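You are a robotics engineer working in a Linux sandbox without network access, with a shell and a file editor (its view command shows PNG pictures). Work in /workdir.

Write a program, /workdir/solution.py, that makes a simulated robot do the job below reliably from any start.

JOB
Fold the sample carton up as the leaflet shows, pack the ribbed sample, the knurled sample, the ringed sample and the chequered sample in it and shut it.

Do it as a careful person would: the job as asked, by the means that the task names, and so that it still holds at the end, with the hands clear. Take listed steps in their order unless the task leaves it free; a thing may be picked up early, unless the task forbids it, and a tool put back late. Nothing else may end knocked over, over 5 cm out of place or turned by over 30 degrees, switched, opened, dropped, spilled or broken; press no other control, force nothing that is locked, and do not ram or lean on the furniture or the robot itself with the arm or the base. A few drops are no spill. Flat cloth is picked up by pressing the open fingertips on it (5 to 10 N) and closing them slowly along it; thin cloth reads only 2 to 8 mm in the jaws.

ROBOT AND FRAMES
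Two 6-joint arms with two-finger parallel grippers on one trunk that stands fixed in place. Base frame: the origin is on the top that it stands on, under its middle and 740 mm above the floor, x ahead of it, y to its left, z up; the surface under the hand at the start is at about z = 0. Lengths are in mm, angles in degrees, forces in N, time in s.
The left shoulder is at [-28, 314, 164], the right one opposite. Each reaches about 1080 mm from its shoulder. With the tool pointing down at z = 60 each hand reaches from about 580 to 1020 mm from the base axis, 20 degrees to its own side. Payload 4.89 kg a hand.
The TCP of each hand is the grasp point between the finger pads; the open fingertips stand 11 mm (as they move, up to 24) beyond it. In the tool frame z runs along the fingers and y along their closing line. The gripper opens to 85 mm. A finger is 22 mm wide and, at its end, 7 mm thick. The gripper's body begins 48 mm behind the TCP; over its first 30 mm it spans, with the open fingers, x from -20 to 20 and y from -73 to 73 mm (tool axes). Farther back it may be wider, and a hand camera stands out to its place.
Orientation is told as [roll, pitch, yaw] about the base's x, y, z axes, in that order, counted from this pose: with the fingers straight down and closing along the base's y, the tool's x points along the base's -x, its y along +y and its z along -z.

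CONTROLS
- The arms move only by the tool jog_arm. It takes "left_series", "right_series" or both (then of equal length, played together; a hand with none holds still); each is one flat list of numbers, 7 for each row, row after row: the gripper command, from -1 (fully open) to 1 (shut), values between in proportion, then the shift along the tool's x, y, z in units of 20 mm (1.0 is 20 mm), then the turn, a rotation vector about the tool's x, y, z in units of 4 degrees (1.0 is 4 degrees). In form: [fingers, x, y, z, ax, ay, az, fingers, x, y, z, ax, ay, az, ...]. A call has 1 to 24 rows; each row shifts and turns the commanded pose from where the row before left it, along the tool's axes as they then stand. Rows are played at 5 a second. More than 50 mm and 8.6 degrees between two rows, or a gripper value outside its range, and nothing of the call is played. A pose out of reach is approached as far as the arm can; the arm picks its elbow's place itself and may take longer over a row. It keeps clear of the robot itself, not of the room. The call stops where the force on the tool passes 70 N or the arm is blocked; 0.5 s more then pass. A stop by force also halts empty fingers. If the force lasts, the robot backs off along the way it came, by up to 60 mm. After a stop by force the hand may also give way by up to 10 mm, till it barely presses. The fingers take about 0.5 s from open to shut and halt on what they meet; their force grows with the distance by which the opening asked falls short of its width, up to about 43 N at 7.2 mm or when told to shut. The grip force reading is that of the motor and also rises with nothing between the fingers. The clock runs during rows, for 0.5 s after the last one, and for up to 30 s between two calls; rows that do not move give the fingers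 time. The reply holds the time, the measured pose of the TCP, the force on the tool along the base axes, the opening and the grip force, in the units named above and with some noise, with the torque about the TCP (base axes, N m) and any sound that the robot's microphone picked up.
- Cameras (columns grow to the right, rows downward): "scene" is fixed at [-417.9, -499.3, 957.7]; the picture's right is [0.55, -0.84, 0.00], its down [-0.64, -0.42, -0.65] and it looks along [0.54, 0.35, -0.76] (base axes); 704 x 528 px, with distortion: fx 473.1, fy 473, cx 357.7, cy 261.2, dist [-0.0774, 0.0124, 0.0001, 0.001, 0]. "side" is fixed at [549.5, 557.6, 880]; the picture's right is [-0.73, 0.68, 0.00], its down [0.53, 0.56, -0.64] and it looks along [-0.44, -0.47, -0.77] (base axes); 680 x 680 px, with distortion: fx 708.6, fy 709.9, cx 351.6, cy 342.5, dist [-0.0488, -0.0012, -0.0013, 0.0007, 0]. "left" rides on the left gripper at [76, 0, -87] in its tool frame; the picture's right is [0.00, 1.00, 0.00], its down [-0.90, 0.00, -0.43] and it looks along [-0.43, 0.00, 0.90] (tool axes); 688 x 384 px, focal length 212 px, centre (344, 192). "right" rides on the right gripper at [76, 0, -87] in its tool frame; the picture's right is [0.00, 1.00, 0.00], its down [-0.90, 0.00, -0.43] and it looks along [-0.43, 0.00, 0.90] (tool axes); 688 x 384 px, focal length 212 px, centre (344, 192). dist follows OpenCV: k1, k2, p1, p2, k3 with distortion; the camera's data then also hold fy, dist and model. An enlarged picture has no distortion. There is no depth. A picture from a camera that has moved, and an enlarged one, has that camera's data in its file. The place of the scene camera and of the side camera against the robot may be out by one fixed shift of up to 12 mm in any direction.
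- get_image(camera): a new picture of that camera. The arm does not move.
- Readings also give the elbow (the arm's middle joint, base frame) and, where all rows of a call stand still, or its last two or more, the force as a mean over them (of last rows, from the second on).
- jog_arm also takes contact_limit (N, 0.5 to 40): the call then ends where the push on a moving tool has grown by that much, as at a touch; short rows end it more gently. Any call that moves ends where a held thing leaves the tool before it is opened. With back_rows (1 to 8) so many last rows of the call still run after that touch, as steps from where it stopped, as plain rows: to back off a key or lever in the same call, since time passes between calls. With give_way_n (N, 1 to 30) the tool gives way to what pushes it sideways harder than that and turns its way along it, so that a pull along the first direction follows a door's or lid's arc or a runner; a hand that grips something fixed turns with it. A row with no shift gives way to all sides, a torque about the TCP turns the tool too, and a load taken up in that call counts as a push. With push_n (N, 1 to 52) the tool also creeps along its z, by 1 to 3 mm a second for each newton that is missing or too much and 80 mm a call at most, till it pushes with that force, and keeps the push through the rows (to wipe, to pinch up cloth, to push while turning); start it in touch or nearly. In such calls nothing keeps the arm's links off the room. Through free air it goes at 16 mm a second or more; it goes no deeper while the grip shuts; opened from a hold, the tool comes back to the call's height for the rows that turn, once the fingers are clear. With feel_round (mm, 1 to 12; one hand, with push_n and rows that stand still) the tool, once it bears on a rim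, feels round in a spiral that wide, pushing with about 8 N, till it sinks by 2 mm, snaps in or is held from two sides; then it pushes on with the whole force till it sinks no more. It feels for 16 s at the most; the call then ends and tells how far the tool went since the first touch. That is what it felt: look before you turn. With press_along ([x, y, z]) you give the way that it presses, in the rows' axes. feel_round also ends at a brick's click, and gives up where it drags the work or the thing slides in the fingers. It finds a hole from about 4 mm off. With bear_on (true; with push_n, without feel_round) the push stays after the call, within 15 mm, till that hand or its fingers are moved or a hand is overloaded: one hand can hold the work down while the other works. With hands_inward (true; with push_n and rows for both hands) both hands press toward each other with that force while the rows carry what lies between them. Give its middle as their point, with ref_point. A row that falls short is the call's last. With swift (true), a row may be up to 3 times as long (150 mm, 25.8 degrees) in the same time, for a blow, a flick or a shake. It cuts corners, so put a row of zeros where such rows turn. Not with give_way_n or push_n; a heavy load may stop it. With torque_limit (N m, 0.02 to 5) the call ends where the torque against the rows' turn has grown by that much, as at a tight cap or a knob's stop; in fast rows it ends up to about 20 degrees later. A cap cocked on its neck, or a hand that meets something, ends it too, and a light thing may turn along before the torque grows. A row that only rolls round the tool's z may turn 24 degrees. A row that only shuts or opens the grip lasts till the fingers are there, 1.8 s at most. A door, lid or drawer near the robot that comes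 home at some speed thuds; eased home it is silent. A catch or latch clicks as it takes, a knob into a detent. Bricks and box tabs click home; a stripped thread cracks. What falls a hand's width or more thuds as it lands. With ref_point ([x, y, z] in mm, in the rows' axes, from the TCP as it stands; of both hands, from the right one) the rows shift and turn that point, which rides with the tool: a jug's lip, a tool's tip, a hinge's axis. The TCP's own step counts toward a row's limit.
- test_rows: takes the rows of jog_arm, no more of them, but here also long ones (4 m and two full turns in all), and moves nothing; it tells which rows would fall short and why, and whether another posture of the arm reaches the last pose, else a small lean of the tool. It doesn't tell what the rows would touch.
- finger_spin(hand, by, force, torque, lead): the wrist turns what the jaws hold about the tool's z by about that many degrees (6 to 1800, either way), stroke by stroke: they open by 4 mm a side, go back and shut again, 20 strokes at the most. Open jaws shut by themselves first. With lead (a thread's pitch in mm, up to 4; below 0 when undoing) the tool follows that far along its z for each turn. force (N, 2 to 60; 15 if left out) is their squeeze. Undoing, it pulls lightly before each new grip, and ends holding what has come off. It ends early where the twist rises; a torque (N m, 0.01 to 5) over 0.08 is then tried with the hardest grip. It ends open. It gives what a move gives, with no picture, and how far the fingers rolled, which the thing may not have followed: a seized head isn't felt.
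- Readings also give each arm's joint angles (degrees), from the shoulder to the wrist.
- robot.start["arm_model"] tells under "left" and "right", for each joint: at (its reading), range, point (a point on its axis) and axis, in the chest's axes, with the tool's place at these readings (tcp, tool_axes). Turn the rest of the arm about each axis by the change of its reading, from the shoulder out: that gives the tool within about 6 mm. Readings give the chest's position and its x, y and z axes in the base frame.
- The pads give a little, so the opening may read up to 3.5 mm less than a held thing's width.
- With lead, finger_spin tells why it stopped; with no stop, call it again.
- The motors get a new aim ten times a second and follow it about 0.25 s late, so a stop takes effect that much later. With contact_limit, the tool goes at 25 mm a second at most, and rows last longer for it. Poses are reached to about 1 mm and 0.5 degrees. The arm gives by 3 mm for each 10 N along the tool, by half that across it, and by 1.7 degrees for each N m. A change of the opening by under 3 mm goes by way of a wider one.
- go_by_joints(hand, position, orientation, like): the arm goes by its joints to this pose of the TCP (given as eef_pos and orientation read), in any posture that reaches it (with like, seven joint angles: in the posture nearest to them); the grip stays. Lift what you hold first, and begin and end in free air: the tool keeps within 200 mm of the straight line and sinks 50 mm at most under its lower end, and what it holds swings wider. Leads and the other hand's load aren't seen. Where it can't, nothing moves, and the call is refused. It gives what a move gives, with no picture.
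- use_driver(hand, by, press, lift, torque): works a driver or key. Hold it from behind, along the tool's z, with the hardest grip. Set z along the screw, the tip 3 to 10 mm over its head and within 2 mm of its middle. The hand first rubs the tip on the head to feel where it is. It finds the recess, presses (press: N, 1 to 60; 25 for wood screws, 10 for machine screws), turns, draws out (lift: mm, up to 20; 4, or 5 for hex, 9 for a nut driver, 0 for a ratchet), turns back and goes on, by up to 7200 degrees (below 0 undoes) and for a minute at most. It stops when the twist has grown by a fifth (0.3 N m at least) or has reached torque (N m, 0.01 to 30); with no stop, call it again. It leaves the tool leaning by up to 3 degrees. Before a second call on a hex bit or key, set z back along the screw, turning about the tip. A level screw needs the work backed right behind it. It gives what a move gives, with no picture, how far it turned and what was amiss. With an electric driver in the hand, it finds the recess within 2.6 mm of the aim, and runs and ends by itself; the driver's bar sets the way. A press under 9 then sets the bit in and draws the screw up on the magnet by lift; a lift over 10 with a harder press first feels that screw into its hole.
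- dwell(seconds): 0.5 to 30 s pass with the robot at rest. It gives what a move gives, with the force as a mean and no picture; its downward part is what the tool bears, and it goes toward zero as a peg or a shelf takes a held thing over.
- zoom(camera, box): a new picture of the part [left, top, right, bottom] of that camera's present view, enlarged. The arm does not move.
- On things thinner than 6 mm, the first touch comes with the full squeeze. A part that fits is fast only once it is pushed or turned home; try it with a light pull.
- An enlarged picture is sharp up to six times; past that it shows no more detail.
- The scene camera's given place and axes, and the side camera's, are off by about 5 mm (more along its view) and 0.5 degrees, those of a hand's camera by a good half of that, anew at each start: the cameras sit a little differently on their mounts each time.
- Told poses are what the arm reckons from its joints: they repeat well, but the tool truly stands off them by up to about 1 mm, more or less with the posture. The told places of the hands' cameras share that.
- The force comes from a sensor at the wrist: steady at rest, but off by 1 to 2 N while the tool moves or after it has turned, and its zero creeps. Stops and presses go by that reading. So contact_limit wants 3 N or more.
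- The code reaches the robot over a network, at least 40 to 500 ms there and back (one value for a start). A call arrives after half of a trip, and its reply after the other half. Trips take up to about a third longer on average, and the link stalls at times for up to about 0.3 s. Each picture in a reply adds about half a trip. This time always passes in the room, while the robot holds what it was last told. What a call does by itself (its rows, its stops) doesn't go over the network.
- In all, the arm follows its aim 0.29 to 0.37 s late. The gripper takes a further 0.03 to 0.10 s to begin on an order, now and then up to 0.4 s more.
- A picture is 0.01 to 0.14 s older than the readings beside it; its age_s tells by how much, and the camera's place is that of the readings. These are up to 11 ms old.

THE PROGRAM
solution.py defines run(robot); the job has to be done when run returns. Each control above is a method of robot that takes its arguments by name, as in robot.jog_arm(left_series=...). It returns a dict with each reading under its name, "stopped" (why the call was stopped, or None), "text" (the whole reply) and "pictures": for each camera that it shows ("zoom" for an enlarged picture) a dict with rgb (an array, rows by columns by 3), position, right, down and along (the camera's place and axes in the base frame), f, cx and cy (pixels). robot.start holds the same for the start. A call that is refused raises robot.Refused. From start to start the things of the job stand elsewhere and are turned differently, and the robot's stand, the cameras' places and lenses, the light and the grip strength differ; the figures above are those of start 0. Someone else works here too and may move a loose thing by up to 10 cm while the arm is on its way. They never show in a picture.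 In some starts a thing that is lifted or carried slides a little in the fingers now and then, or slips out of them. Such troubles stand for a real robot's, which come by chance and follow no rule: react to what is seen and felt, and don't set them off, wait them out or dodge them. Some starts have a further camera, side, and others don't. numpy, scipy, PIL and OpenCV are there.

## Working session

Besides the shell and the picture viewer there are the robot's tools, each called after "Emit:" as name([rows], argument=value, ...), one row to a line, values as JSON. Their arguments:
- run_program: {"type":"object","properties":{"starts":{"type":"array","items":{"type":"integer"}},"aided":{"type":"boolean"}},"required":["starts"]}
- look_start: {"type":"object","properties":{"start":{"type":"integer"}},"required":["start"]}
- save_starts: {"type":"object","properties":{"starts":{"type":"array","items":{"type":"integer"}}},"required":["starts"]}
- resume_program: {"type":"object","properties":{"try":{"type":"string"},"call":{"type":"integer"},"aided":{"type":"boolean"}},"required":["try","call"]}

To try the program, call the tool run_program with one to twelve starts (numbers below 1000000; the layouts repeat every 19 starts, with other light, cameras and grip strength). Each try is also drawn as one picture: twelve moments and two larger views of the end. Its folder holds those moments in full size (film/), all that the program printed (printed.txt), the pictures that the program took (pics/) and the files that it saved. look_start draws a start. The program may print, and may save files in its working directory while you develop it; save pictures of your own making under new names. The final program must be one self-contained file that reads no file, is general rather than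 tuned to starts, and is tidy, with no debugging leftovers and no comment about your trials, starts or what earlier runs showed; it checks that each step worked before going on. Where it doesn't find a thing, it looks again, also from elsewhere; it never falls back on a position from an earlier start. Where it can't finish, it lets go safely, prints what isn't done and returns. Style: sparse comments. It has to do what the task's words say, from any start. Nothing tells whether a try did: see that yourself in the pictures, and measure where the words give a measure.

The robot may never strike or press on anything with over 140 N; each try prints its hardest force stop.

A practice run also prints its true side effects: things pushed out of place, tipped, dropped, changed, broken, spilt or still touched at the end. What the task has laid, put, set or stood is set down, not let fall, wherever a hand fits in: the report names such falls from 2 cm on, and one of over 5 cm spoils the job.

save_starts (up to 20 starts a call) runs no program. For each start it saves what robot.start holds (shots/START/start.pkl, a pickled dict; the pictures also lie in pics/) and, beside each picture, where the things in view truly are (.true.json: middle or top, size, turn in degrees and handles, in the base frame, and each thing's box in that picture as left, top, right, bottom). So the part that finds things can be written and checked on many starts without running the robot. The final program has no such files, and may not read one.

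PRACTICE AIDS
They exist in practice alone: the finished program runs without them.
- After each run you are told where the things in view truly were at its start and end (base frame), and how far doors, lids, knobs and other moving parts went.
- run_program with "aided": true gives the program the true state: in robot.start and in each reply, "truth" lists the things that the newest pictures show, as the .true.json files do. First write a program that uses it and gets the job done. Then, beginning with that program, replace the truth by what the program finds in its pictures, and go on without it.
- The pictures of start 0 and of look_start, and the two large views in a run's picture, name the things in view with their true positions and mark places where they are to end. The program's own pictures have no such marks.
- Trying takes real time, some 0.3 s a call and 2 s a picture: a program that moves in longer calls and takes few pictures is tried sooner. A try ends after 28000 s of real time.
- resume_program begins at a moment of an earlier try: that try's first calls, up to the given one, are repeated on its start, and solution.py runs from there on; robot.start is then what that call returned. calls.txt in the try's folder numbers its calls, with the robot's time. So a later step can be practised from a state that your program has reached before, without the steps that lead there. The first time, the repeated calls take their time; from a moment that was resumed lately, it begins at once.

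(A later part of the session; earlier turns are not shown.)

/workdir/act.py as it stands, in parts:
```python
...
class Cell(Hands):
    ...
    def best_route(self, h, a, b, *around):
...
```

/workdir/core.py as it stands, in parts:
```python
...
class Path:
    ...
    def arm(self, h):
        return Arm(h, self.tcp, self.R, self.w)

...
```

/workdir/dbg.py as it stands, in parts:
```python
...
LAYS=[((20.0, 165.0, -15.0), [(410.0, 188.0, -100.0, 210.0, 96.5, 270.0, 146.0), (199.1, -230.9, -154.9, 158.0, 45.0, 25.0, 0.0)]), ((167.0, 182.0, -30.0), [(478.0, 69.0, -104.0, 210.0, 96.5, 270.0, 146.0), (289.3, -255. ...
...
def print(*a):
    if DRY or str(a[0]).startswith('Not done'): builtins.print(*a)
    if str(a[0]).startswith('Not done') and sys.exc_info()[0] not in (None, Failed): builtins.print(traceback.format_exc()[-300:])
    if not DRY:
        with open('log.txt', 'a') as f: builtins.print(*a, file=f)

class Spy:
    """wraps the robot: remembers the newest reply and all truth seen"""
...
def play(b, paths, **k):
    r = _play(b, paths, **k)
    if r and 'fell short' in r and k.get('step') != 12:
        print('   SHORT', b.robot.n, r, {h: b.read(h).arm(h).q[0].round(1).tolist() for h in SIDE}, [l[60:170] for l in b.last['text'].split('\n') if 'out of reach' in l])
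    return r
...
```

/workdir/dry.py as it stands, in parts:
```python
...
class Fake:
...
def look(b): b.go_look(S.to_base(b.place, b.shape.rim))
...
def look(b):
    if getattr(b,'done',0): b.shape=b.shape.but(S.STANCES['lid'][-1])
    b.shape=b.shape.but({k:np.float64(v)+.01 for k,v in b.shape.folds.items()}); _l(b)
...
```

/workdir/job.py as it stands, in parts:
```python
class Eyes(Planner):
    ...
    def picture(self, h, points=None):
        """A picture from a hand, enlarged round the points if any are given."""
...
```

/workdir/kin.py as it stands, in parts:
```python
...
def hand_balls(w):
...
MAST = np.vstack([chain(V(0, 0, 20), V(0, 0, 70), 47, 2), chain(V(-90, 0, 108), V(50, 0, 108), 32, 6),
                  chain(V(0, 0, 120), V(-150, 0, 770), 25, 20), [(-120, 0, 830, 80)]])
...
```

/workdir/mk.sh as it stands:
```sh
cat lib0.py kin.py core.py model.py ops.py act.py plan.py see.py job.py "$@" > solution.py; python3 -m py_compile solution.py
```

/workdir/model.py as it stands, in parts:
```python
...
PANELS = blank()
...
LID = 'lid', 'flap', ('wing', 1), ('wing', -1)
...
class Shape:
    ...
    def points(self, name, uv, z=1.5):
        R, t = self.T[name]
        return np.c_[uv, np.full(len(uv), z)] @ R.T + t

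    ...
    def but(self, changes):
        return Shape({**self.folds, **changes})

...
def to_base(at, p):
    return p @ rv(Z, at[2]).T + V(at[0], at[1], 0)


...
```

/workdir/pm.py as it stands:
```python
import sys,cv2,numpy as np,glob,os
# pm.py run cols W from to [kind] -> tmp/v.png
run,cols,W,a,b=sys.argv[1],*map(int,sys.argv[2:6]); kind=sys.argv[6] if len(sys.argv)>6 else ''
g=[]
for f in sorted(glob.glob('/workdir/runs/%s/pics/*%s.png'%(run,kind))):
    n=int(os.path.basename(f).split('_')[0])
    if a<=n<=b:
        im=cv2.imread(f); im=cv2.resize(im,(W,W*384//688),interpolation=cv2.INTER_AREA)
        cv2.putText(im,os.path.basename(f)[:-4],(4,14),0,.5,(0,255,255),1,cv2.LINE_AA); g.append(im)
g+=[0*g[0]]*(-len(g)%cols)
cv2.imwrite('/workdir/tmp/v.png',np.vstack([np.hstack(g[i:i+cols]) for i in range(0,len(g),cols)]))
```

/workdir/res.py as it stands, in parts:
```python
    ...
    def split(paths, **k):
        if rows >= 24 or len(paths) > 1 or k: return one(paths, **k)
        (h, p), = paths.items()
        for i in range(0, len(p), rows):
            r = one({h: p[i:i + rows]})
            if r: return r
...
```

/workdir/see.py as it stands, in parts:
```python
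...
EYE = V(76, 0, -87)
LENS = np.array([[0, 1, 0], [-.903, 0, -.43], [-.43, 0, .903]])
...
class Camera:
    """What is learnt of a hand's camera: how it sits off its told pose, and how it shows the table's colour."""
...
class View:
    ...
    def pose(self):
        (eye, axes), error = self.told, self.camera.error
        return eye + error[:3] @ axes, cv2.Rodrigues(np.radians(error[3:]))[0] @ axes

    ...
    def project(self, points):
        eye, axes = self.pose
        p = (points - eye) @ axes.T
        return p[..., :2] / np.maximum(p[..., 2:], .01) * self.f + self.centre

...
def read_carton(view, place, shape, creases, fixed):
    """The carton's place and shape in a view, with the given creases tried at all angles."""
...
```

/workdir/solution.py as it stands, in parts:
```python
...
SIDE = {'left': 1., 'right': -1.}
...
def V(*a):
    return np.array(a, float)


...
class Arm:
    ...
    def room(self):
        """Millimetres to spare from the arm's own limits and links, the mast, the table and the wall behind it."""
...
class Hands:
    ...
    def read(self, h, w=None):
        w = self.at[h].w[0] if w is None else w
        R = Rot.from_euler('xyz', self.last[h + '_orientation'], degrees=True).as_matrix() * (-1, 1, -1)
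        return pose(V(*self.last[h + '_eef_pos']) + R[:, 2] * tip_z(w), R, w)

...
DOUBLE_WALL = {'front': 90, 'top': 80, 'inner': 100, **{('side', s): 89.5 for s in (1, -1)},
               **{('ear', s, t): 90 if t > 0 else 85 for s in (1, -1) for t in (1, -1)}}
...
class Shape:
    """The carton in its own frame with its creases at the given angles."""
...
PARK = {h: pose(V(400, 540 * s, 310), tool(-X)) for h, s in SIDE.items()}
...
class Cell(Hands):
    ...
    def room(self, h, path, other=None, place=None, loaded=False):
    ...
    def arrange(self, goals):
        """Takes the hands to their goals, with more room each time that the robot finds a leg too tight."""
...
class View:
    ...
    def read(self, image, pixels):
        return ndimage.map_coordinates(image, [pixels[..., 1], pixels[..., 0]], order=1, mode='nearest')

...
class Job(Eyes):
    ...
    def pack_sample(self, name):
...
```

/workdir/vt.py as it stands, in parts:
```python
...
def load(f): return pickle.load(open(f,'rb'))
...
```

View /workdir/tmp/v.png

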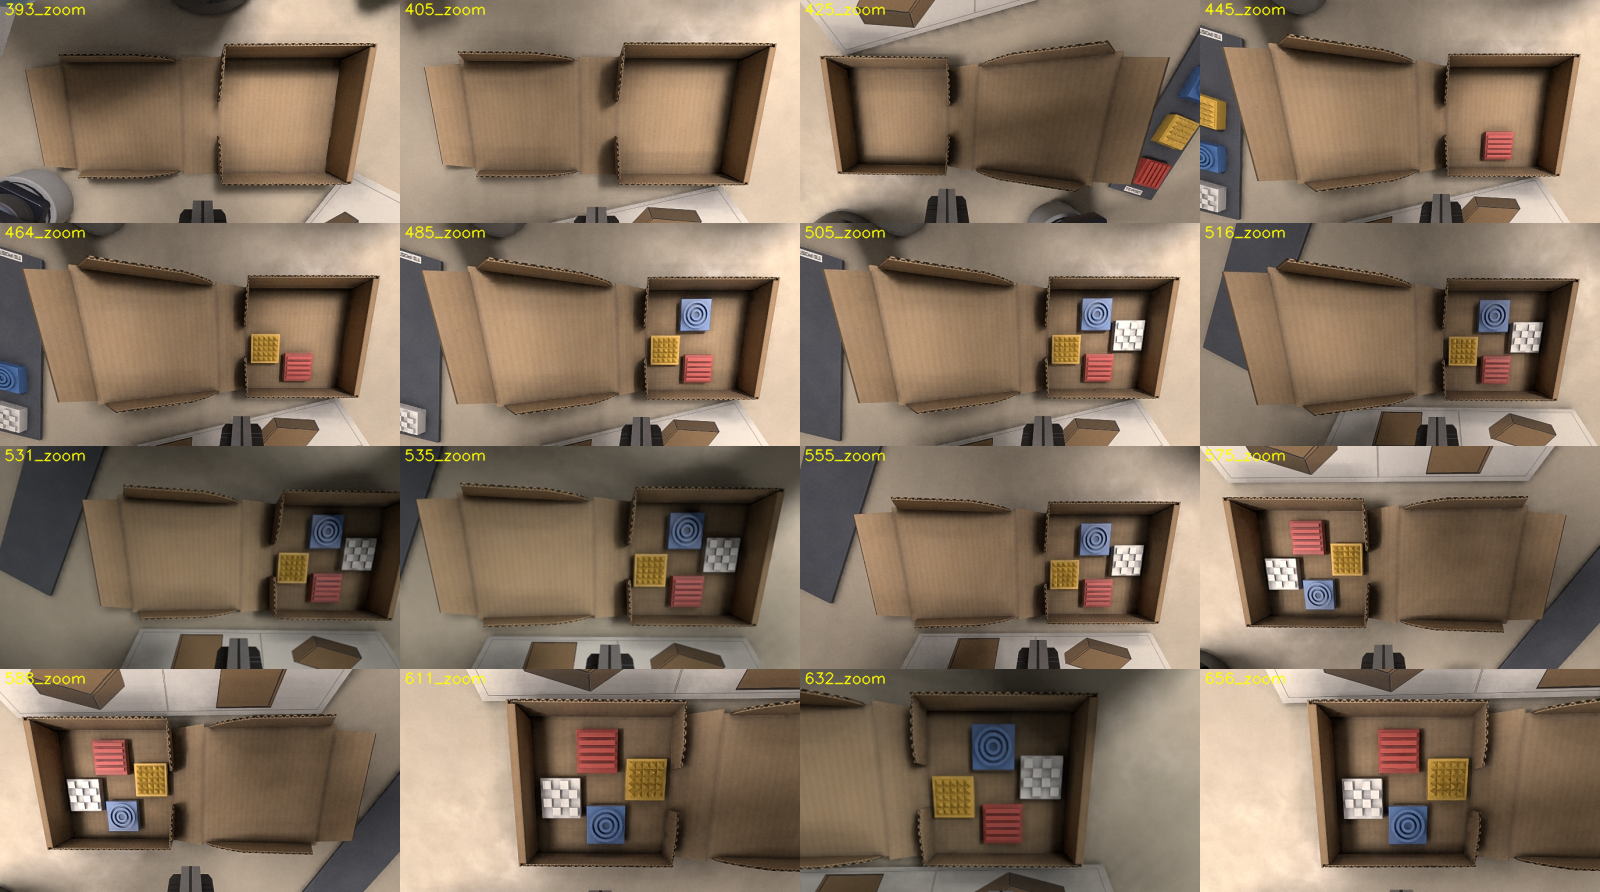

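```bash
cd /workdir && ls runs/065_start102/pics | grep -v json | tail -42 | tr '\n' ' '; echo; sed -n 395,541p runs/065_start102/calls.txt | awk '{printf "%s:%s:%s ", $1,$2,substr($4,1,4)}'; python3 pm.py 065_start102 4 400 430 510; cat tmp/jb.py dry.py
```

```text
375_zoom.png 378_right.png 379_left.png 396_zoom.png 399_left.png 408_zoom.png 413_right.png 414_left.png 434_zoom.png 438_right.png 439_left.png 455_zoom.png 459_right.png 466_right.png 475_zoom.png 479_right.png 491_zoom.png 494_left.png 497_left.png 500_left.png 503_left.png 512_zoom.png 516_right.png 524_right.png 532_zoom.png 536_left.png 545_zoom.png 548_left.png 556_zoom.png 559_zoom.png 562_zoom.png 566_zoom.png 569_zoom.png 572_zoom.png 575_zoom.png 578_zoom.png 581_zoom.png 584_zoom.png 587_zoom.png 590_zoom.png 593_zoom.png 596_zoom.png 
395:857.0:jog_ 396:862.0:jog_ 397:870.6:dwel 398:873.5:jog_ 399:874.9:jog_ 400:875.3:test 401:878.0:jog_ 402:878.1:test 403:883.5:jog_ 404:883.6:zoom 405:887.0:test 406:892.5:jog_ 407:893.6:jog_ 408:893.8:get_ 409:895.2:jog_ 410:897.2:jog_ 411:898.7:jog_ 412:900.0:jog_ 413:900.3:test 414:905.6:jog_ 415:905.8:get_ 416:907.2:jog_ 417:911.4:jog_ 418:912.9:jog_ 419:914.2:jog_ 420:914.6:test 421:920.7:jog_ 422:922.1:jog_ 423:922.2:zoom 424:922.7:test 425:928.3:jog_ 426:929.2:jog_ 427:929.3:get_ 428:930.8:jog_ 429:932.7:jog_ 430:934.3:jog_ 431:935.4:jog_ 432:935.6:test 433:936.5:jog_ 434:938.0:jog_ 435:939.7:jog_ 436:940.0:test 437:945.5:jog_ 438:946.4:jog_ 439:946.6:zoom 440:947.1:test 441:950.5:jog_ 442:950.6:get_ 443:951.0:test 444:953.9:jog_ 445:954.2:get_ 446:954.6:test 447:957.1:jog_ 448:957.3:get_ 449:958.0:test 450:962.5:jog_ 451:962.7:get_ 452:964.0:jog_ 453:965.9:jog_ 454:967.2:jog_ 455:969.0:jog_ 456:970.5:jog_ 457:970.8:test 458:975.1:jog_ 459:975.2:zoom 460:975.8:test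 461:981.3:jog_ 462:983.7:jog_ 463:983.8:get_ 464:985.2:jog_ 465:987.1:jog_ 466:988.6:jog_ 467:989.8:jog_ 468:990.1:test 469:995.6:jog_ 470:1000.6:jog_ 471:1000.8:get_ 472:1002.2:jog_ 473:1006.2:jog_ 474:1007.7:jog_ 475:1009.1:jog_ 476:1009.5:test 477:1015.0:jog_ 478:1018.4:jog_ 479:1018.5:zoom 480:1022.7:test 481:1026.4:jog_ 482:1026.6:get_ 483:1028.0:jog_ 484:1030.0:jog_ 485:1031.3:jog_ 486:1036.8:jog_ 487:1038.6:jog_ 488:1040.1:jog_ 489:1040.3:test 490:1044.5:jog_ 491:1044.6:zoom 492:1046.3:test 493:1049.9:jog_ 494:1050.0:get_ 495:1051.3:jog_ 496:1053.2:jog_ 497:1054.6:jog_ 498:1059.0:jog_ 499:1060.5:jog_ 500:1060.7:test 501:1064.9:jog_ 502:1065.0:zoom 503:1066.2:test 504:1067.8:jog_ 505:1067.9:zoom 506:1069.2:test 507:1070.7:jog_ 508:1070.8:zoom 509:1075.4:test 510:1077.0:jog_ 511:1077.1:zoom 512:1081.9:test 513:1083.5:jog_ 514:1083.6:zoom 515:1084.9:test 516:1086.4:jog_ 517:1086.6:zoom 518:1088.1:test 519:1089.6:jog_ 520:1090.0:zoom 521:1095.0:test 522:1096.6:jog_ 523:1096.8:zoom 524:1101.5:test 525:1103.0:jog_ 526:1103.2:zoom 527:1104.6:test 528:1106.1:jog_ 529:1106.2:zoom 530:1107.5:test 531:1109.1:jog_ 532:1109.3:zoom 533:1113.8:test 534:1115.4:jog_ 535:1115.5:zoom 536:1119.8:test 537:1121.3:jog_ 538:1121.5:zoom 539:1122.7:test 540:1124.2:jog_ 541:1124.4:zoom exec(open('/workdir/vt.py').read())
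class Stub:
    start=pickle.load(open('/workdir/shots/0/start.pkl','rb'))
def job(f):
    D=load(f); b=Job(Stub()); b.blocks=D['blocks']; b.samples=dict(D['samples']); b.latched=D['latched']; b.at=dict(PARK)
    r=D['more'].get('result'); b.place,b.shape=(r[1],Shape(r[2])) if r else (D['place'],Shape(D['folds']))
    for h,(e,t) in D['cams'].items(): b.cameras[h].error,b.cameras[h].table=e,t
    return b,D
import sys,pickle,numpy as np,json,glob
import solution as S
from scipy.spatial.transform import Rotation as Rot
R0=np.diag([-1.,1,-1])
class Fake:
    class Refused(Exception): pass
    def __init__(s,i):
        s.start=pickle.load(open(f'shots/{i}/start.pkl','rb')); s.r=dict(s.start); th={}
        for f in glob.glob(f'shots/{i}/pics/*.true.json'):
            for t in json.load(open(f))['things']: th[t['name']]=t
        s.start['truth']=s.r['truth']=list(th.values()); s.r['stopped']=None
    def jog_arm(s,**k):
        r=dict(s.r); r['stopped']=None
        for h in ('left','right'):
            a=k.get(h+'_series')
            if not a: continue
            p=np.array(r[h+'_eef_pos']); R=Rot.from_euler('xyz',r[h+'_orientation'],degrees=True).as_matrix()@R0; a=np.reshape(a,(-1,7))
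            assert len(a)<=24
            for x in a:
                assert np.linalg.norm(x[1:4])<2.5 and np.linalg.norm(x[4:])<2.15
                p=p+R@x[1:4]*20; R=R@Rot.from_rotvec(x[4:]*4,degrees=True).as_matrix()
            w=round((1-x[0])*42.5,1); w={0:2.8,7.5:9.7,36:46 if p[2]<400 and s.job.__dict__.get('packing') else 36}.get(w,w)
            r[h+'_eef_pos']=list(p); r[h+'_orientation']=list(Rot.from_matrix(R@R0).as_euler('xyz',degrees=True)); r[h+'_grip_width']=w
        r['heard']='click, click'; r['text']=''; r['time_s']=round(r['time_s']+.2*max(len(k.get(h+'_series',[])) for h in ('left','right'))/7+.8,1); s.r=r; return r
    def get_image(s,camera): return s.start
    def zoom(s,camera,box): return dict(s.start,pictures={'zoom':s.start['pictures'][camera]})
    def dwell(s,seconds): s.r['time_s']+=seconds; return s.r
    def test_rows(s,**k): return dict(text='')
S.DRY=True
S.Cell.bear=lambda b,*a:(np.zeros(3),4.)
f=Fake(int(sys.argv[1]))
def survey(b):
    b.place = S.pl(b.robot.start); b.blocks = list(min(S.LAYS, key=lambda l: np.abs(S.V(*l[0]) - b.place).sum())[1])
    for n in S.SAMPLES: t = b.robot.known[n + ' sample']; b.samples[n] = S.V(*t['centre'][:2], t['yaw'], t['foot_top_z'][0])
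    b.overview(0*S.Z); b.look()
def look(b): b.go_look(S.to_base(b.place, b.shape.rim))
_sd=S.Cell.set_down
def set_down(b):
    h=b.loaded; R=b.at[h].R[0]; b.samples[b.cur]=S.V(*b.at[h].tip[0,:2], np.degrees(np.arctan2(R[1,1],R[0,1])), 3); _sd(b)
S.Cell.set_down=set_down; S.wrap(S.Job,'pack_sample',before=lambda b,n:setattr(b,'cur',n))
S.wrap(S.Job,'shut_lid',after=lambda b,*a:setattr(b,'done',1))
_l=look
def look(b):
    if getattr(b,'done',0): b.shape=b.shape.but(S.STANCES['lid'][-1])
    b.shape=b.shape.but({k:np.float64(v)+.01 for k,v in b.shape.folds.items()}); _l(b)
S.Eyes.lid_is_flush=lambda b:bool(b.go_look(S.to_base(b.place,b.shape.rim),turns=(0,90,180,270),aside=b.ahead(S.X)*200-S.Z*70)) and not print('flush eye',[S.to_carton(b.place,p.tcp[0]+p.R[0]@S.EYE) for p in b.at.values()]);S.Eyes.survey=survey; S.Eyes.look=look; S.Eyes.picture=lambda b,*a:None; S.Job.confirm=lambda b,*a:None; S.Eyes.find_sample=lambda b,*a:True
S.wrap(S.Job,'survey',before=lambda b:setattr(f,'job',b)); S.wrap(S.Job,'pack',before=lambda b:setattr(b,'packing',1),after=lambda b,r:setattr(b,'packing',0))
import os; os.chdir('tmp'); N=sys.argv[1]
job=S.Job(S.Spy(f)); f.job=job; steps=list(job.steps().items()); k0=int(sys.argv[2]) if len(sys.argv)>2 else 0; k1=int(sys.argv[3]) if len(sys.argv)>3 else 99
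if k0:
    st,f.r=pickle.load(open(f'dry/{N}_{k0}.pkl','rb')); job.__dict__.update(st)
try:
    for k,(title,step) in list(enumerate(steps))[k0:k1]:
        step(); pickle.dump(({k:v for k,v in job.__dict__.items() if k!='robot'},f.r),open(f'dry/{N}_{k+1}.pkl','wb'))
except S.Failed as e: print('Not done',title,e)
print('END',round(f.r['time_s']))
```

View /workdir/tmp/v.png

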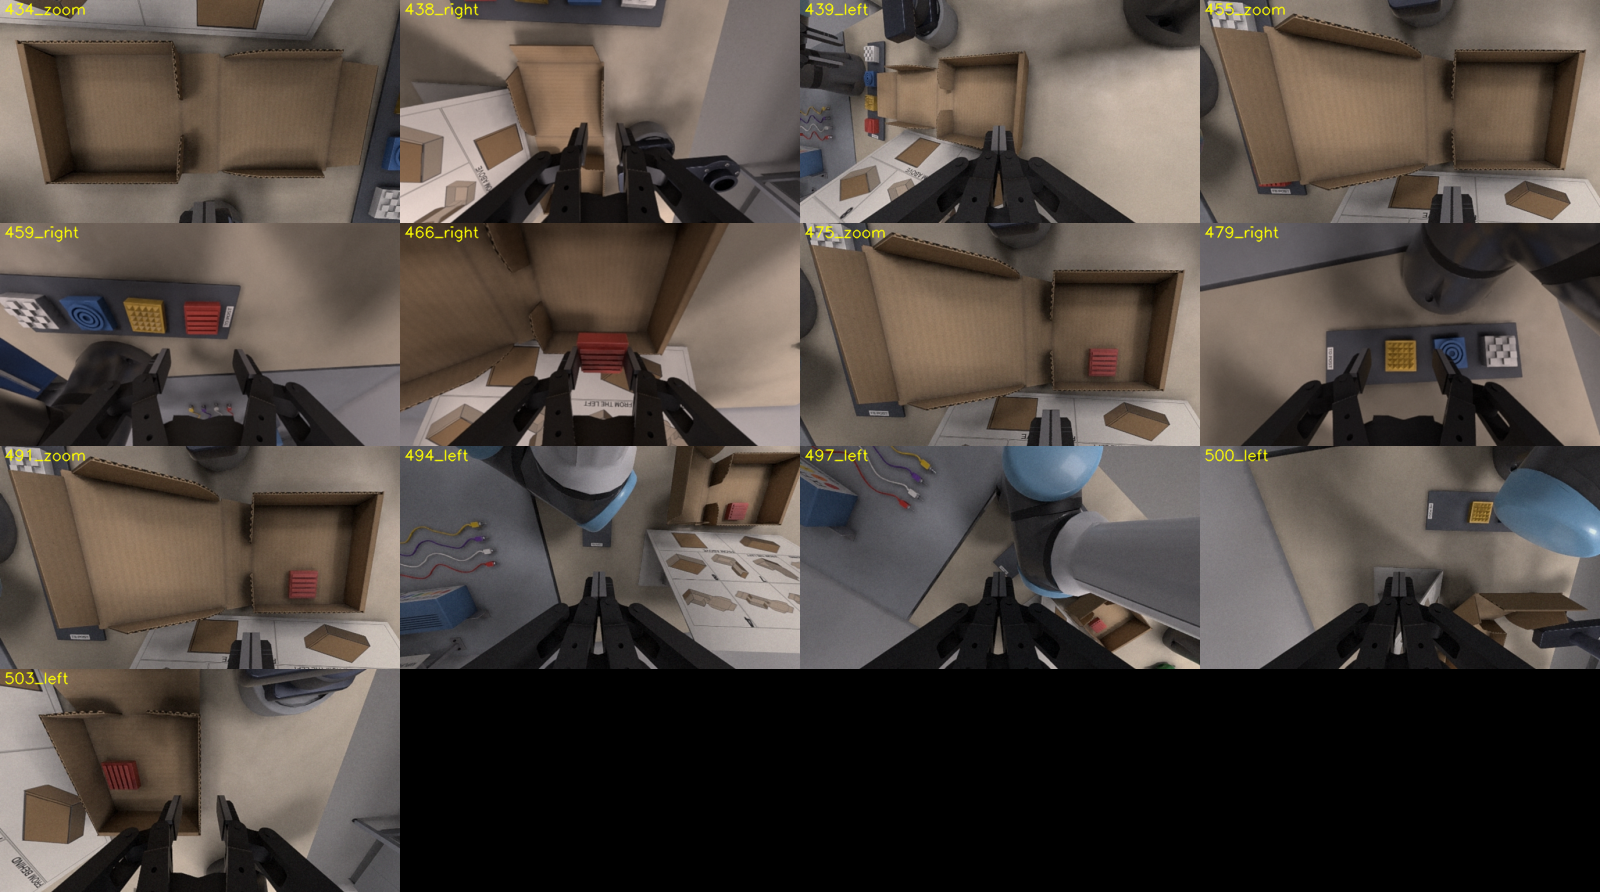

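```bash
cd /workdir && sh mk.sh dbg.py && cat > st.py <<'E'
# state tool: fake robot at a given state
import sys; sys.argv=[sys.argv[0],'0','0','0']
src=open('/workdir/dry.py').read().split("import os; os.chdir")[0]
exec(src)
from solution import *
import solution as S
def state(lay,place,folds,samples):
    global f
    f=Fake(lay); b=S.Job(S.Spy(f)); f.job=b
    b.blocks=list(LAYS[lay][1]); b.place=V(*place); b.latched=True
    b.shape=Shape({**DOUBLE_WALL,'flap':54,('wing',1):92,('wing',-1):91,'back':36.5,'lid':-.8,**folds})
    b.samples={k:V(*v) for k,v in samples.items()}
    sh,pl_=b.shape,b.place; b.shape=Shape({}); b.place=None; b.arrange(PARK); b.shape,b.place=sh,pl_
    return b
E
cat > tmp/t102.py <<'E'
exec(open('/workdir/st.py').read())
import traceback
b=state(7,(180,146,-102),{},dict(ribbed=(171,105,78,3),knurled=(179,191,-102,3),ringed=(92,-284,83,7),chequered=(17,-273,79,7)))
b.packing=1
b.look(); print({h:p.tip[0] for h,p in b.at.items()})
print('park room',{h:b.room(h,PARK[h],None,b.place) for h in SIDE})
try: b.pack_sample('ringed')
except Failed: traceback.print_exc()
E
export OMP_NUM_THREADS=1; PYTHONPATH=. python3 tmp/t102.py 2>&1 | grep -v "^    [~^]" | cut -c1-200
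```

```text
Traceback (most recent call last):
  File "/workdir/tmp/t102.py", line 1, in <module>
    exec(open('/workdir/st.py').read())
  File "<string>", line 4, in <module>
  File "<string>", line 2, in <module>
  File "/workdir/solution.py", line 8, in <module>
    import cv2
ModuleNotFoundError: No module named 'cv2'
```

```bash
cd /workdir && echo $PYTHONPATH; sed -i '1a import sys; sys.path.insert(0,"/workdir")' st.py; export OMP_NUM_THREADS=1; python3 tmp/t102.py 2>&1 | grep -v "^    [~^]" | cut -c1-200
```

```text
{'left': array([400., 540., 310.]), 'right': array([184.2, 107. , 277.5])}
park room {'left': array([31.7]), 'right': array([25.8])}
[5 t14] plan ringed right [ 180.  146. -102.] [-0.5  0.  -0.9] legs 1 cpu 0
```

```bash
cd /workdir && for n in 532 545 556 559 596; do cat runs/065_start102/pics/${n}_zoom.json | cut -c1-140; echo; done; cat >> st.py <<'E'
def from_pic(b,h,f):
    j=json.load(open(f)); axes=np.array([j[k] for k in ('right','down','along')]); R=axes.T@LENS
    u,_,vt=np.linalg.svd(R); R=u@vt; tcp=V(*j['position'])-R@EYE
    sh,pl_=b.shape,b.place; b.shape=Shape({}); b.place=None
    b.play({h:pose(tcp+R[:,2]*24,R)}); b.shape,b.place=sh,pl_
E
cat > tmp/t102.py <<'E'
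exec(open('/workdir/st.py').read())
import traceback
b=state(7,(180,146,-102),{},dict(ribbed=(171,105,78,3),knurled=(179,191,-102,3),ringed=(92,-284,83,7),chequered=(17,-273,79,7)))
b.packing=1
from_pic(b,'left','runs/065_start102/pics/596_zoom.json'); print({h:p.tip[0] for h,p in b.at.items()}, b.at['left'].arm('left').q, PARK['left'].arm('left').q)
print('park room',{h:b.room(h,PARK[h],None,b.place) for h in SIDE}, b.room('left',b.at['left'],PARK['right'],b.place))
print('route',b.best_route('left',b.at['left'],PARK['left'],PARK['right'],b.place)[0])
try: b.pack_sample('ringed')
except Failed: traceback.print_exc()
E
export OMP_NUM_THREADS=1; python3 tmp/t102.py 2>&1 | grep -v "^    [~^]" | cut -c1-200
```

```text
{"position": [185.2, 63.6, 330.3], "right": [0.1314, 0.9914, -0.0041], "down": [0.9557, -0.1255, 0.2664], "along": [0.2636, -0.0389, -0.9639

{"position": [78.5, 244.5, 400.3], "right": [0.984, 0.1777, 0.0051], "down": [0.1698, -0.9478, 0.2697], "along": [0.0528, -0.2646, -0.9629],

{"position": [46.8, 162.4, 330.5], "right": [0.9752, -0.2215, 0.0036], "down": [-0.2145, -0.9399, 0.2657], "along": [-0.0554, -0.2599, -0.96

{"position": [45.6, 160.5, 331.6], "right": [0.975, -0.2219, -0.0023], "down": [-0.2129, -0.9385, 0.2719], "along": [-0.0624, -0.2646, -0.96

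{"position": [43.6, 160.9, 330.4], "right": [0.9769, -0.2137, 0.0042], "down": [-0.207, -0.9413, 0.2664], "along": [-0.053, -0.2611, -0.9639

Traceback (most recent call last):
  File "/workdir/tmp/t102.py", line 8, in <module>
    try: b.pack_sample('ringed')
         ~~~~~~~~~~~~~^^^^^^^^^^
  File "/workdir/solution.py", line 1831, in g
    t = time.process_time(); r = f(b, *a, **k); b.cpu = time.process_time() - t
                                 ~^^^^^^^^^^^^
  File "/workdir/solution.py", line 1857, in g
    try: return f(b, *a)
                ~^^^^^^^
  File "/workdir/solution.py", line 1708, in pack_sample
    self.arrange({**PARK, h: grip.placed(seen).shifted(Z * 62)})
  File "/workdir/solution.py", line 699, in arrange
    if all(self.travel(paths) for paths in self.legs(goals)):
                                           ~~~~~~~~~^^^^^^^
  File "/workdir/solution.py", line 692, in legs
    raise Failed('there is no clear way for the arms')
solution.Failed: there is no clear way for the arms
{'left': array([ 32.2, 106.5, 207.9]), 'right': array([ 400., -540.,  310.])} [[ 74.3 -20.4 121.8  92.6  94.9 -27.6]] [[-41.3 -21.7 109.2  87.5  90.  -41.3]]
park room {'left': array([31.7]), 'right': array([25.8])} [22.1]
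route -42.16520097992477
[3 t9] plan ringed right [ 180.  146. -102.] [-0.5  0.  -0.9] legs 1 cpu 0
```

```bash
cd /workdir && python3 pm.py 065_start100 3 560 516 560; sed -n 470,530p runs/065_start100/calls.txt | awk '{printf "%s:%s:%s ", $1,$2,substr($4,1,4)}'; echo; for n in 519_right 520_left 538_right 539_left 559_right 560_left; do cat runs/065_start100/pics/${n}.json | cut -c1-150; echo; done
```

```text
470:1112.6:test 471:1115.1:jog_ 472:1117.1:jog_ 473:1119.0:jog_ 474:1119.4:test 475:1125.2:jog_ 476:1126.3:jog_ 477:1126.6:zoom 478:1131.3:get_ 479:1135.6:test 480:1137.4:jog_ 481:1137.7:zoom 482:1142.8:test 483:1146.7:jog_ 484:1147.0:get_ 485:1147.4:get_ 486:1149.1:jog_ 487:1151.2:jog_ 488:1151.5:test 489:1154.0:jog_ 490:1155.8:jog_ 491:1157.3:jog_ 492:1162.5:jog_ 493:1171.2:dwel 494:1174.4:jog_ 495:1175.9:jog_ 496:1176.3:test 497:1179.3:jog_ 498:1179.5:test 499:1184.7:jog_ 500:1185.0:zoom 501:1189.0:test 502:1194.9:jog_ 503:1197.3:jog_ 504:1197.6:get_ 505:1198.0:get_ 506:1199.6:jog_ 507:1201.7:jog_ 508:1202.0:test 509:1204.6:jog_ 510:1206.3:jog_ 511:1207.8:jog_ 512:1213.0:jog_ 513:1221.8:dwel 514:1224.7:jog_ 515:1226.3:jog_ 516:1226.6:test 517:1233.0:jog_ 518:1234.8:jog_ 519:1235.1:zoom 520:1239.1:test 521:1245.5:jog_ 522:1246.7:jog_ 523:1247.0:get_ 524:1248.5:jog_ 525:1250.7:jog_ 526:1252.2:jog_ 527:1254.2:jog_ 528:1255.9:jog_ 529:1256.3:test 530:1262.0:jog_ 
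{"position": [220.3, -220.8, 205.5], "right": [0.0089, 0.8831, 0.4691], "down": [0.8995, -0.2121, 0.3821], "along": [0.4369, 0.4185, -0.7962], "f": 21

{"position": [329.6, 340.9, 184.8], "right": [1.0, -0.0083, 0.0009], "down": [-0.0055, -0.5717, 0.8204], "along": [-0.0064, -0.8204, -0.5717], "f": 21

{"position": [191.0, -125.5, 270.7], "right": [-1.0, 0.0097, 0.0009], "down": [0.0091, 0.9014, 0.4328], "along": [0.0034, 0.4328, -0.9014], "f": 212.2

{"position": [264.7, 307.3, 249.0], "right": [-0.0571, 0.9343, -0.3518], "down": [0.9951, 0.0818, 0.0557], "along": [0.0809, -0.3469, -0.9345], "f": 2

{"position": [344.3, 29.0, 276.7], "right": [0.9999, -0.0171, 0.0018], "down": [-0.0162, -0.9021, 0.4311], "along": [-0.0057, -0.431, -0.9023], "f": 2

{"position": [244.6, 341.2, 230.1], "right": [0.9999, -0.0176, -0.0038], "down": [-0.0143, -0.9012, 0.4333], "along": [-0.0111, -0.4331, -0.9013], "f"
```

View /workdir/tmp/v.png

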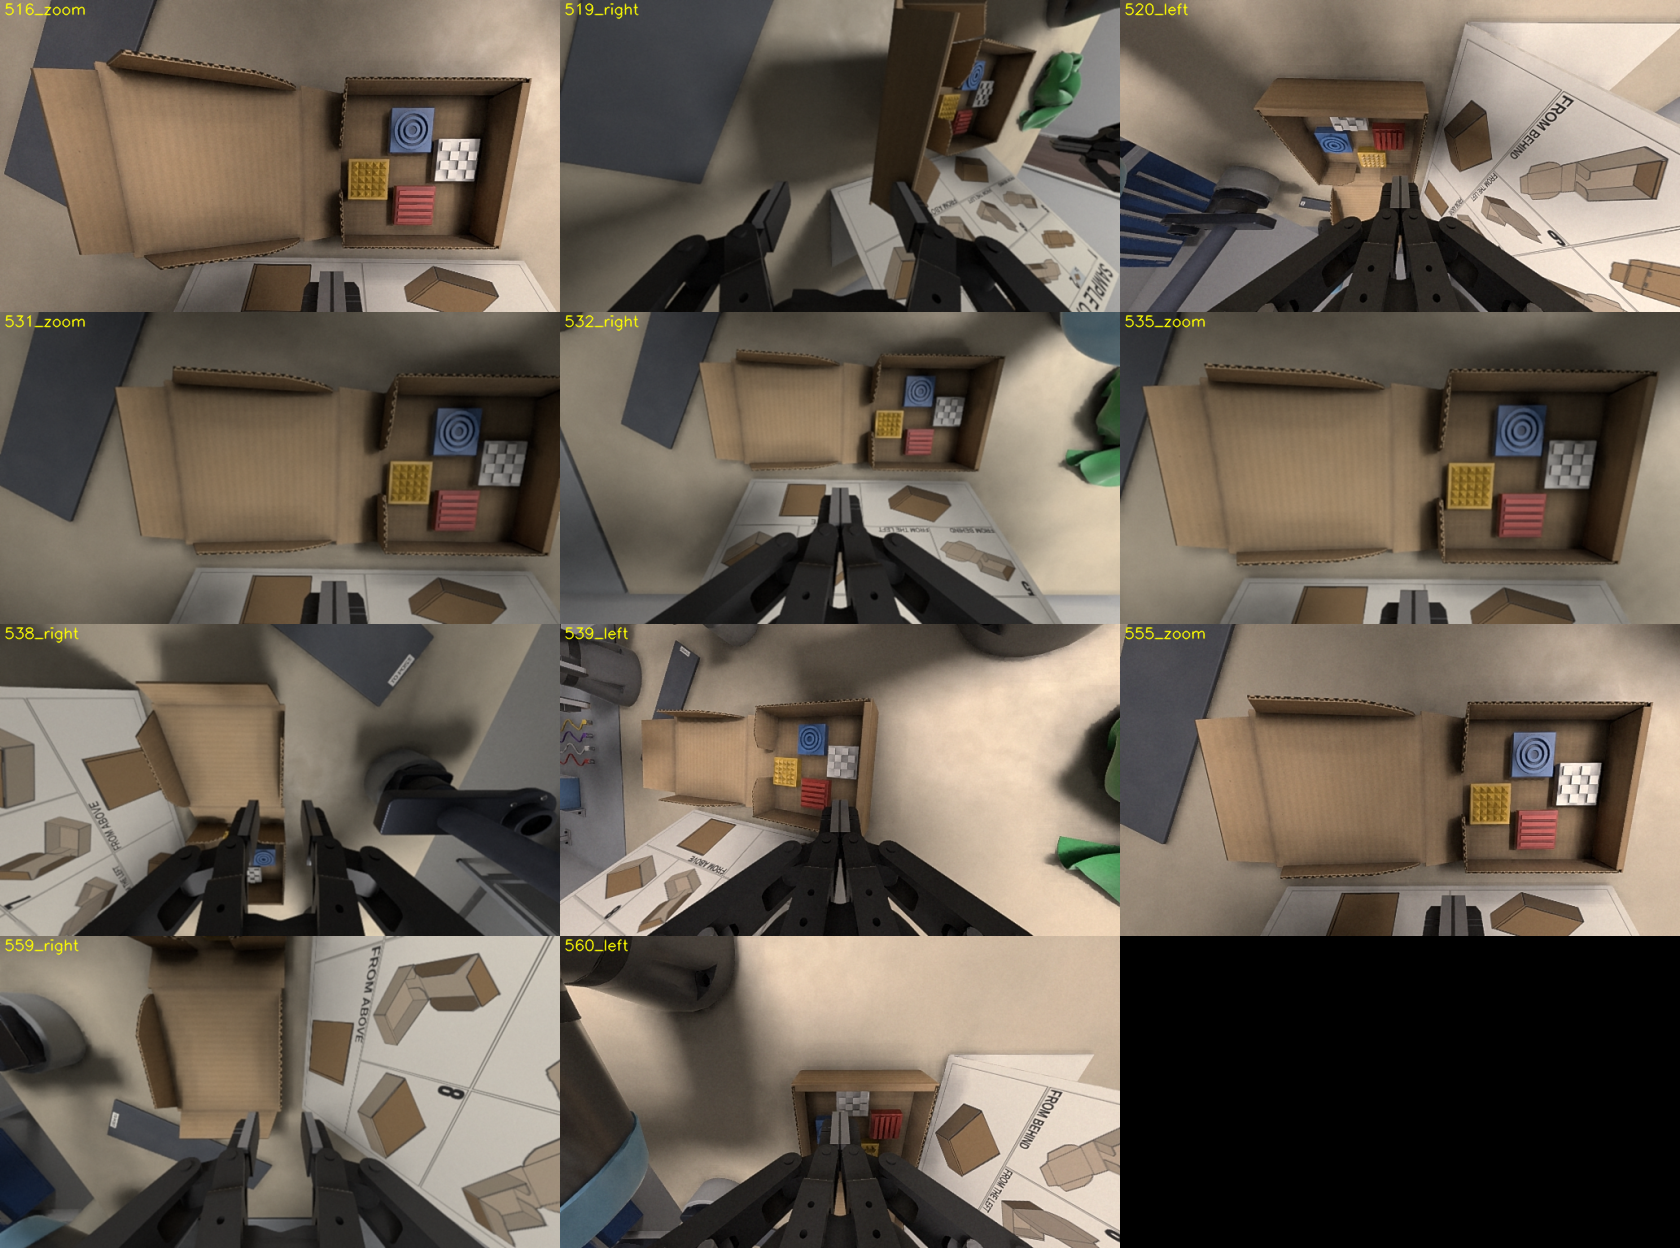

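```bash
cd /workdir && sed -n 448,478p runs/065_start100/calls.txt | awk '{printf "%s:%s:%s ", $1,$2,substr($4,1,4)}'; echo; sed -n 530,598p runs/065_start100/calls.txt | awk '{printf "%s:%s:%s ", $1,$2,substr($4,1,4)}'; echo; grep -A14 "> shut_lid" runs/064_start81/log.txt | cut -c1-170;  for n in 505_zoom 516_zoom 531_zoom; do cat runs/065_start100/pics/${n}.json | cut -c1-50; echo; done
```

```text
448:1073.0:jog_ 449:1074.6:jog_ 450:1075.0:test 451:1079.3:jog_ 452:1079.6:zoom 453:1080.9:test 454:1083.7:jog_ 455:1083.9:get_ 456:1085.5:jog_ 457:1087.6:jog_ 458:1089.2:jog_ 459:1092.1:jog_ 460:1093.9:jog_ 461:1094.3:test 462:1097.0:jog_ 463:1097.3:zoom 464:1101.9:test 465:1107.7:jog_ 466:1108.0:get_ 467:1108.4:get_ 468:1110.2:jog_ 469:1112.3:jog_ 470:1112.6:test 471:1115.1:jog_ 472:1117.1:jog_ 473:1119.0:jog_ 474:1119.4:test 475:1125.2:jog_ 476:1126.3:jog_ 477:1126.6:zoom 478:1131.3:get_ 
530:1262.0:jog_ 531:1263.2:jog_ 532:1263.4:zoom 533:1267.5:test 534:1273.0:jog_ 535:1273.3:get_ 536:1273.7:get_ 537:1275.4:jog_ 538:1277.5:jog_ 539:1277.8:test 540:1280.4:jog_ 541:1286.1:jog_ 542:1287.6:jog_ 543:1288.0:test 544:1290.2:jog_ 545:1292.5:jog_ 546:1296.1:jog_ 547:1298.4:jog_ 548:1300.0:jog_ 549:1302.1:jog_ 550:1304.7:jog_ 551:1305.0:test 552:1310.8:jog_ 553:1312.9:jog_ 554:1313.2:zoom 555:1317.2:test 556:1322.0:jog_ 557:1322.3:get_ 558:1322.7:get_ 559:1324.3:jog_ 560:1326.5:jog_ 561:1326.7:test 562:1329.3:jog_ 563:1335.0:jog_ 564:1336.6:jog_ 565:1337.0:test 566:1339.1:jog_ 567:1341.5:jog_ 568:1345.0:jog_ 569:1347.4:jog_ 570:1348.9:jog_ 571:1351.1:jog_ 572:1353.6:jog_ 573:1354.0:test 574:1359.1:jog_ 575:1359.4:zoom 576:1364.0:test 577:1369.8:jog_ 578:1374.2:jog_ 579:1374.5:get_ 580:1374.9:get_ 581:1376.6:jog_ 582:1378.7:jog_ 583:1379.0:test 584:1381.5:jog_ 585:1387.3:jog_ 586:1388.8:jog_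 587:1389.2:test 588:1391.4:jog_ 589:1393.7:jog_ 590:1397.3:jog_ 591:1399.6:jog_ 592:1401.2:jog_ 593:1403.3:jog_ 594:1405.8:jog_ 595:1406.3:test 596:1412.0:jog_ 597:1415.6:jog_ 598:1415.8:zoom 
  > shut_lid right {'left': ([56.0, 86.0, 53.0], [0.0, -0.5, -0.9]), 'right': ([25.0, -308.0, 59.0], [0.0, 0.5, -0.9])}
    ~ 518 l [56, 86, 53] F[-2, 4, 19] w0.0 r [26, -67, 73] F[0, -1, 2] w70.0  bw=90 llw=90 lid=55 lf=54 
    ~ 519 l [55, 94, 76] F[0, 0, 0] w0.0  bw=90 llw=90 lid=55 lf=54 
    ~ 521 l [26, 135, 120] F[2, -1, 1] w0.0  bw=90 llw=90 lid=55 lf=54 rlw=93 
    ~ 522 r [26, -58, 61] F[1, -1, 2] w70.4  bw=90 llw=90 lid=67 lf=54 rlw=93 
    ~ 523 l [25, 82, 90] F[2, 3, 2] w0.0  bw=85 llw=90 lid=74 lf=90 
    ~ 524 l [24, 87, 61] F[1, 2, 2] w0.0 r [26, -56, 49] F[0, -4, 2] w70.8  bw=88 llw=90 lid=82 lf=97 
    ~ 525 l [25, 106, 66] F[1, -1, 1] w0.0 MOVED [-1.  3.  1.] bw=87 llw=90 lid=83 lf=92 
    ~ 526 r [26, -54, 35] F[0, 1, 3] w70.8 MOVED [-1.  4.  1.] bw=88 llw=90 lid=93 lf=87 
    ~ 527 r [25, -86, 96] F[0, 0, 0] w70.0 MOVED [-1.  2.  0.] bw=88 lid=93 lf=86 
[531 t1158] look l 0.85 [277.6 153.   -3. ] moved [-0.  2.  0.] err [ 0.6 -0.   0. ] wt=80/88 iw=100/91 bw=88/88 lid=87/93 lf=63/86 Fmax 9 cpu 3
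[534 t1166] flush True [1691, 1665, 1563, 1402] eye [152.   1. 328.] [ 0.7  0.7 -0. ] ['bw=88', 'lfe=90', 'lid=93', 'lf=86']
END 534 bw=88 fw=89 iw=91 lbe=90 lfe=90 llw=90 ls=89 lid=93 lf=86 rbe=90 rfe=90 rlw=92 rs=89 wt=88
{"position": [248.5, 144.9, 331.0], "right": [0.26

{"position": [270.5, 39.5, 330.4], "right": [0.000

{"position": [271.6, 40.7, 330.3], "right": [0.005
```

```bash
cd /workdir && cat >> st.py <<'E'
import cv2
def pview(run,name,table=None):
    f='/workdir/runs/%s/pics/%s'%(run,name); j=json.load(open(f+'.json')); j['rgb']=cv2.imread(f+'.png')[:,:,::-1].copy()
    axes=np.array([j[k] for k in ('right','down','along')]); R=axes.T@LENS; tcp=V(*j['position'])-R@EYE
    hb=hand_balls(j.get('w',0.)); hb[:,:3]=hb[:,:3]@R.T+tcp
    cam=Camera()
    v=View(cam,j,np.vstack([hb,MAST]))
    return v
def draw(v,place,shape,col=(0,255,0),im=None):
    im=v.picture['rgb'][:,:,::-1].copy() if im is None else im
    for n,p in PANELS.items():
        c=v.project(to_base(place,shape.points(n,p[3]))); cv2.polylines(im,[np.int32(c*8)],True,col,1,cv2.LINE_AA,3)
    return im
def mont(g,cols):
    g=list(g)+[0*g[0]]*(-len(g)%cols); cv2.imwrite('/workdir/tmp/v.png',np.vstack([np.hstack(g[i:i+cols]) for i in range(0,len(g),cols)]))
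OPEN=Shape({**DOUBLE_WALL,'flap':54,('wing',1):92,('wing',-1):91,'back':36.,'lid':0.01})
E
cat > tmp/t100.py <<'E'
exec(open('/workdir/st.py').read())
run='065_start100'; g=[]
v=pview(run,'516_zoom'); p,s=read_carton(v,V(275,138,-2),OPEN,['back','lid','flap'],DOUBLE_WALL); print(p,{k:round(s[k]) for k in LID+('back',)}); g.append(draw(v,p,s))
for n in ('519_right','520_left'):
    v=pview(run,n); g.append(draw(v,p,s))
v=pview(run,'531_zoom'); p2,s2=read_carton(v,V(288,161,-2),OPEN.but({'lid':-28}),['back','lid','flap'],DOUBLE_WALL); print(p2,{k:round(s2[k]) for k in LID+('back',)}); g.append(draw(v,p2,s2))
mont(g,2)
E
export OMP_NUM_THREADS=1; python3 tmp/t100.py
```

```text
[274.4 133.8  -0.4] {'lid': -11, 'flap': 61, ('wing', 1): 91, ('wing', -1): 94, 'back': 37}
[281.6 176.3  -2.1] {'lid': 2, 'flap': 49, ('wing', 1): 95, ('wing', -1): 84, 'back': 3}
```

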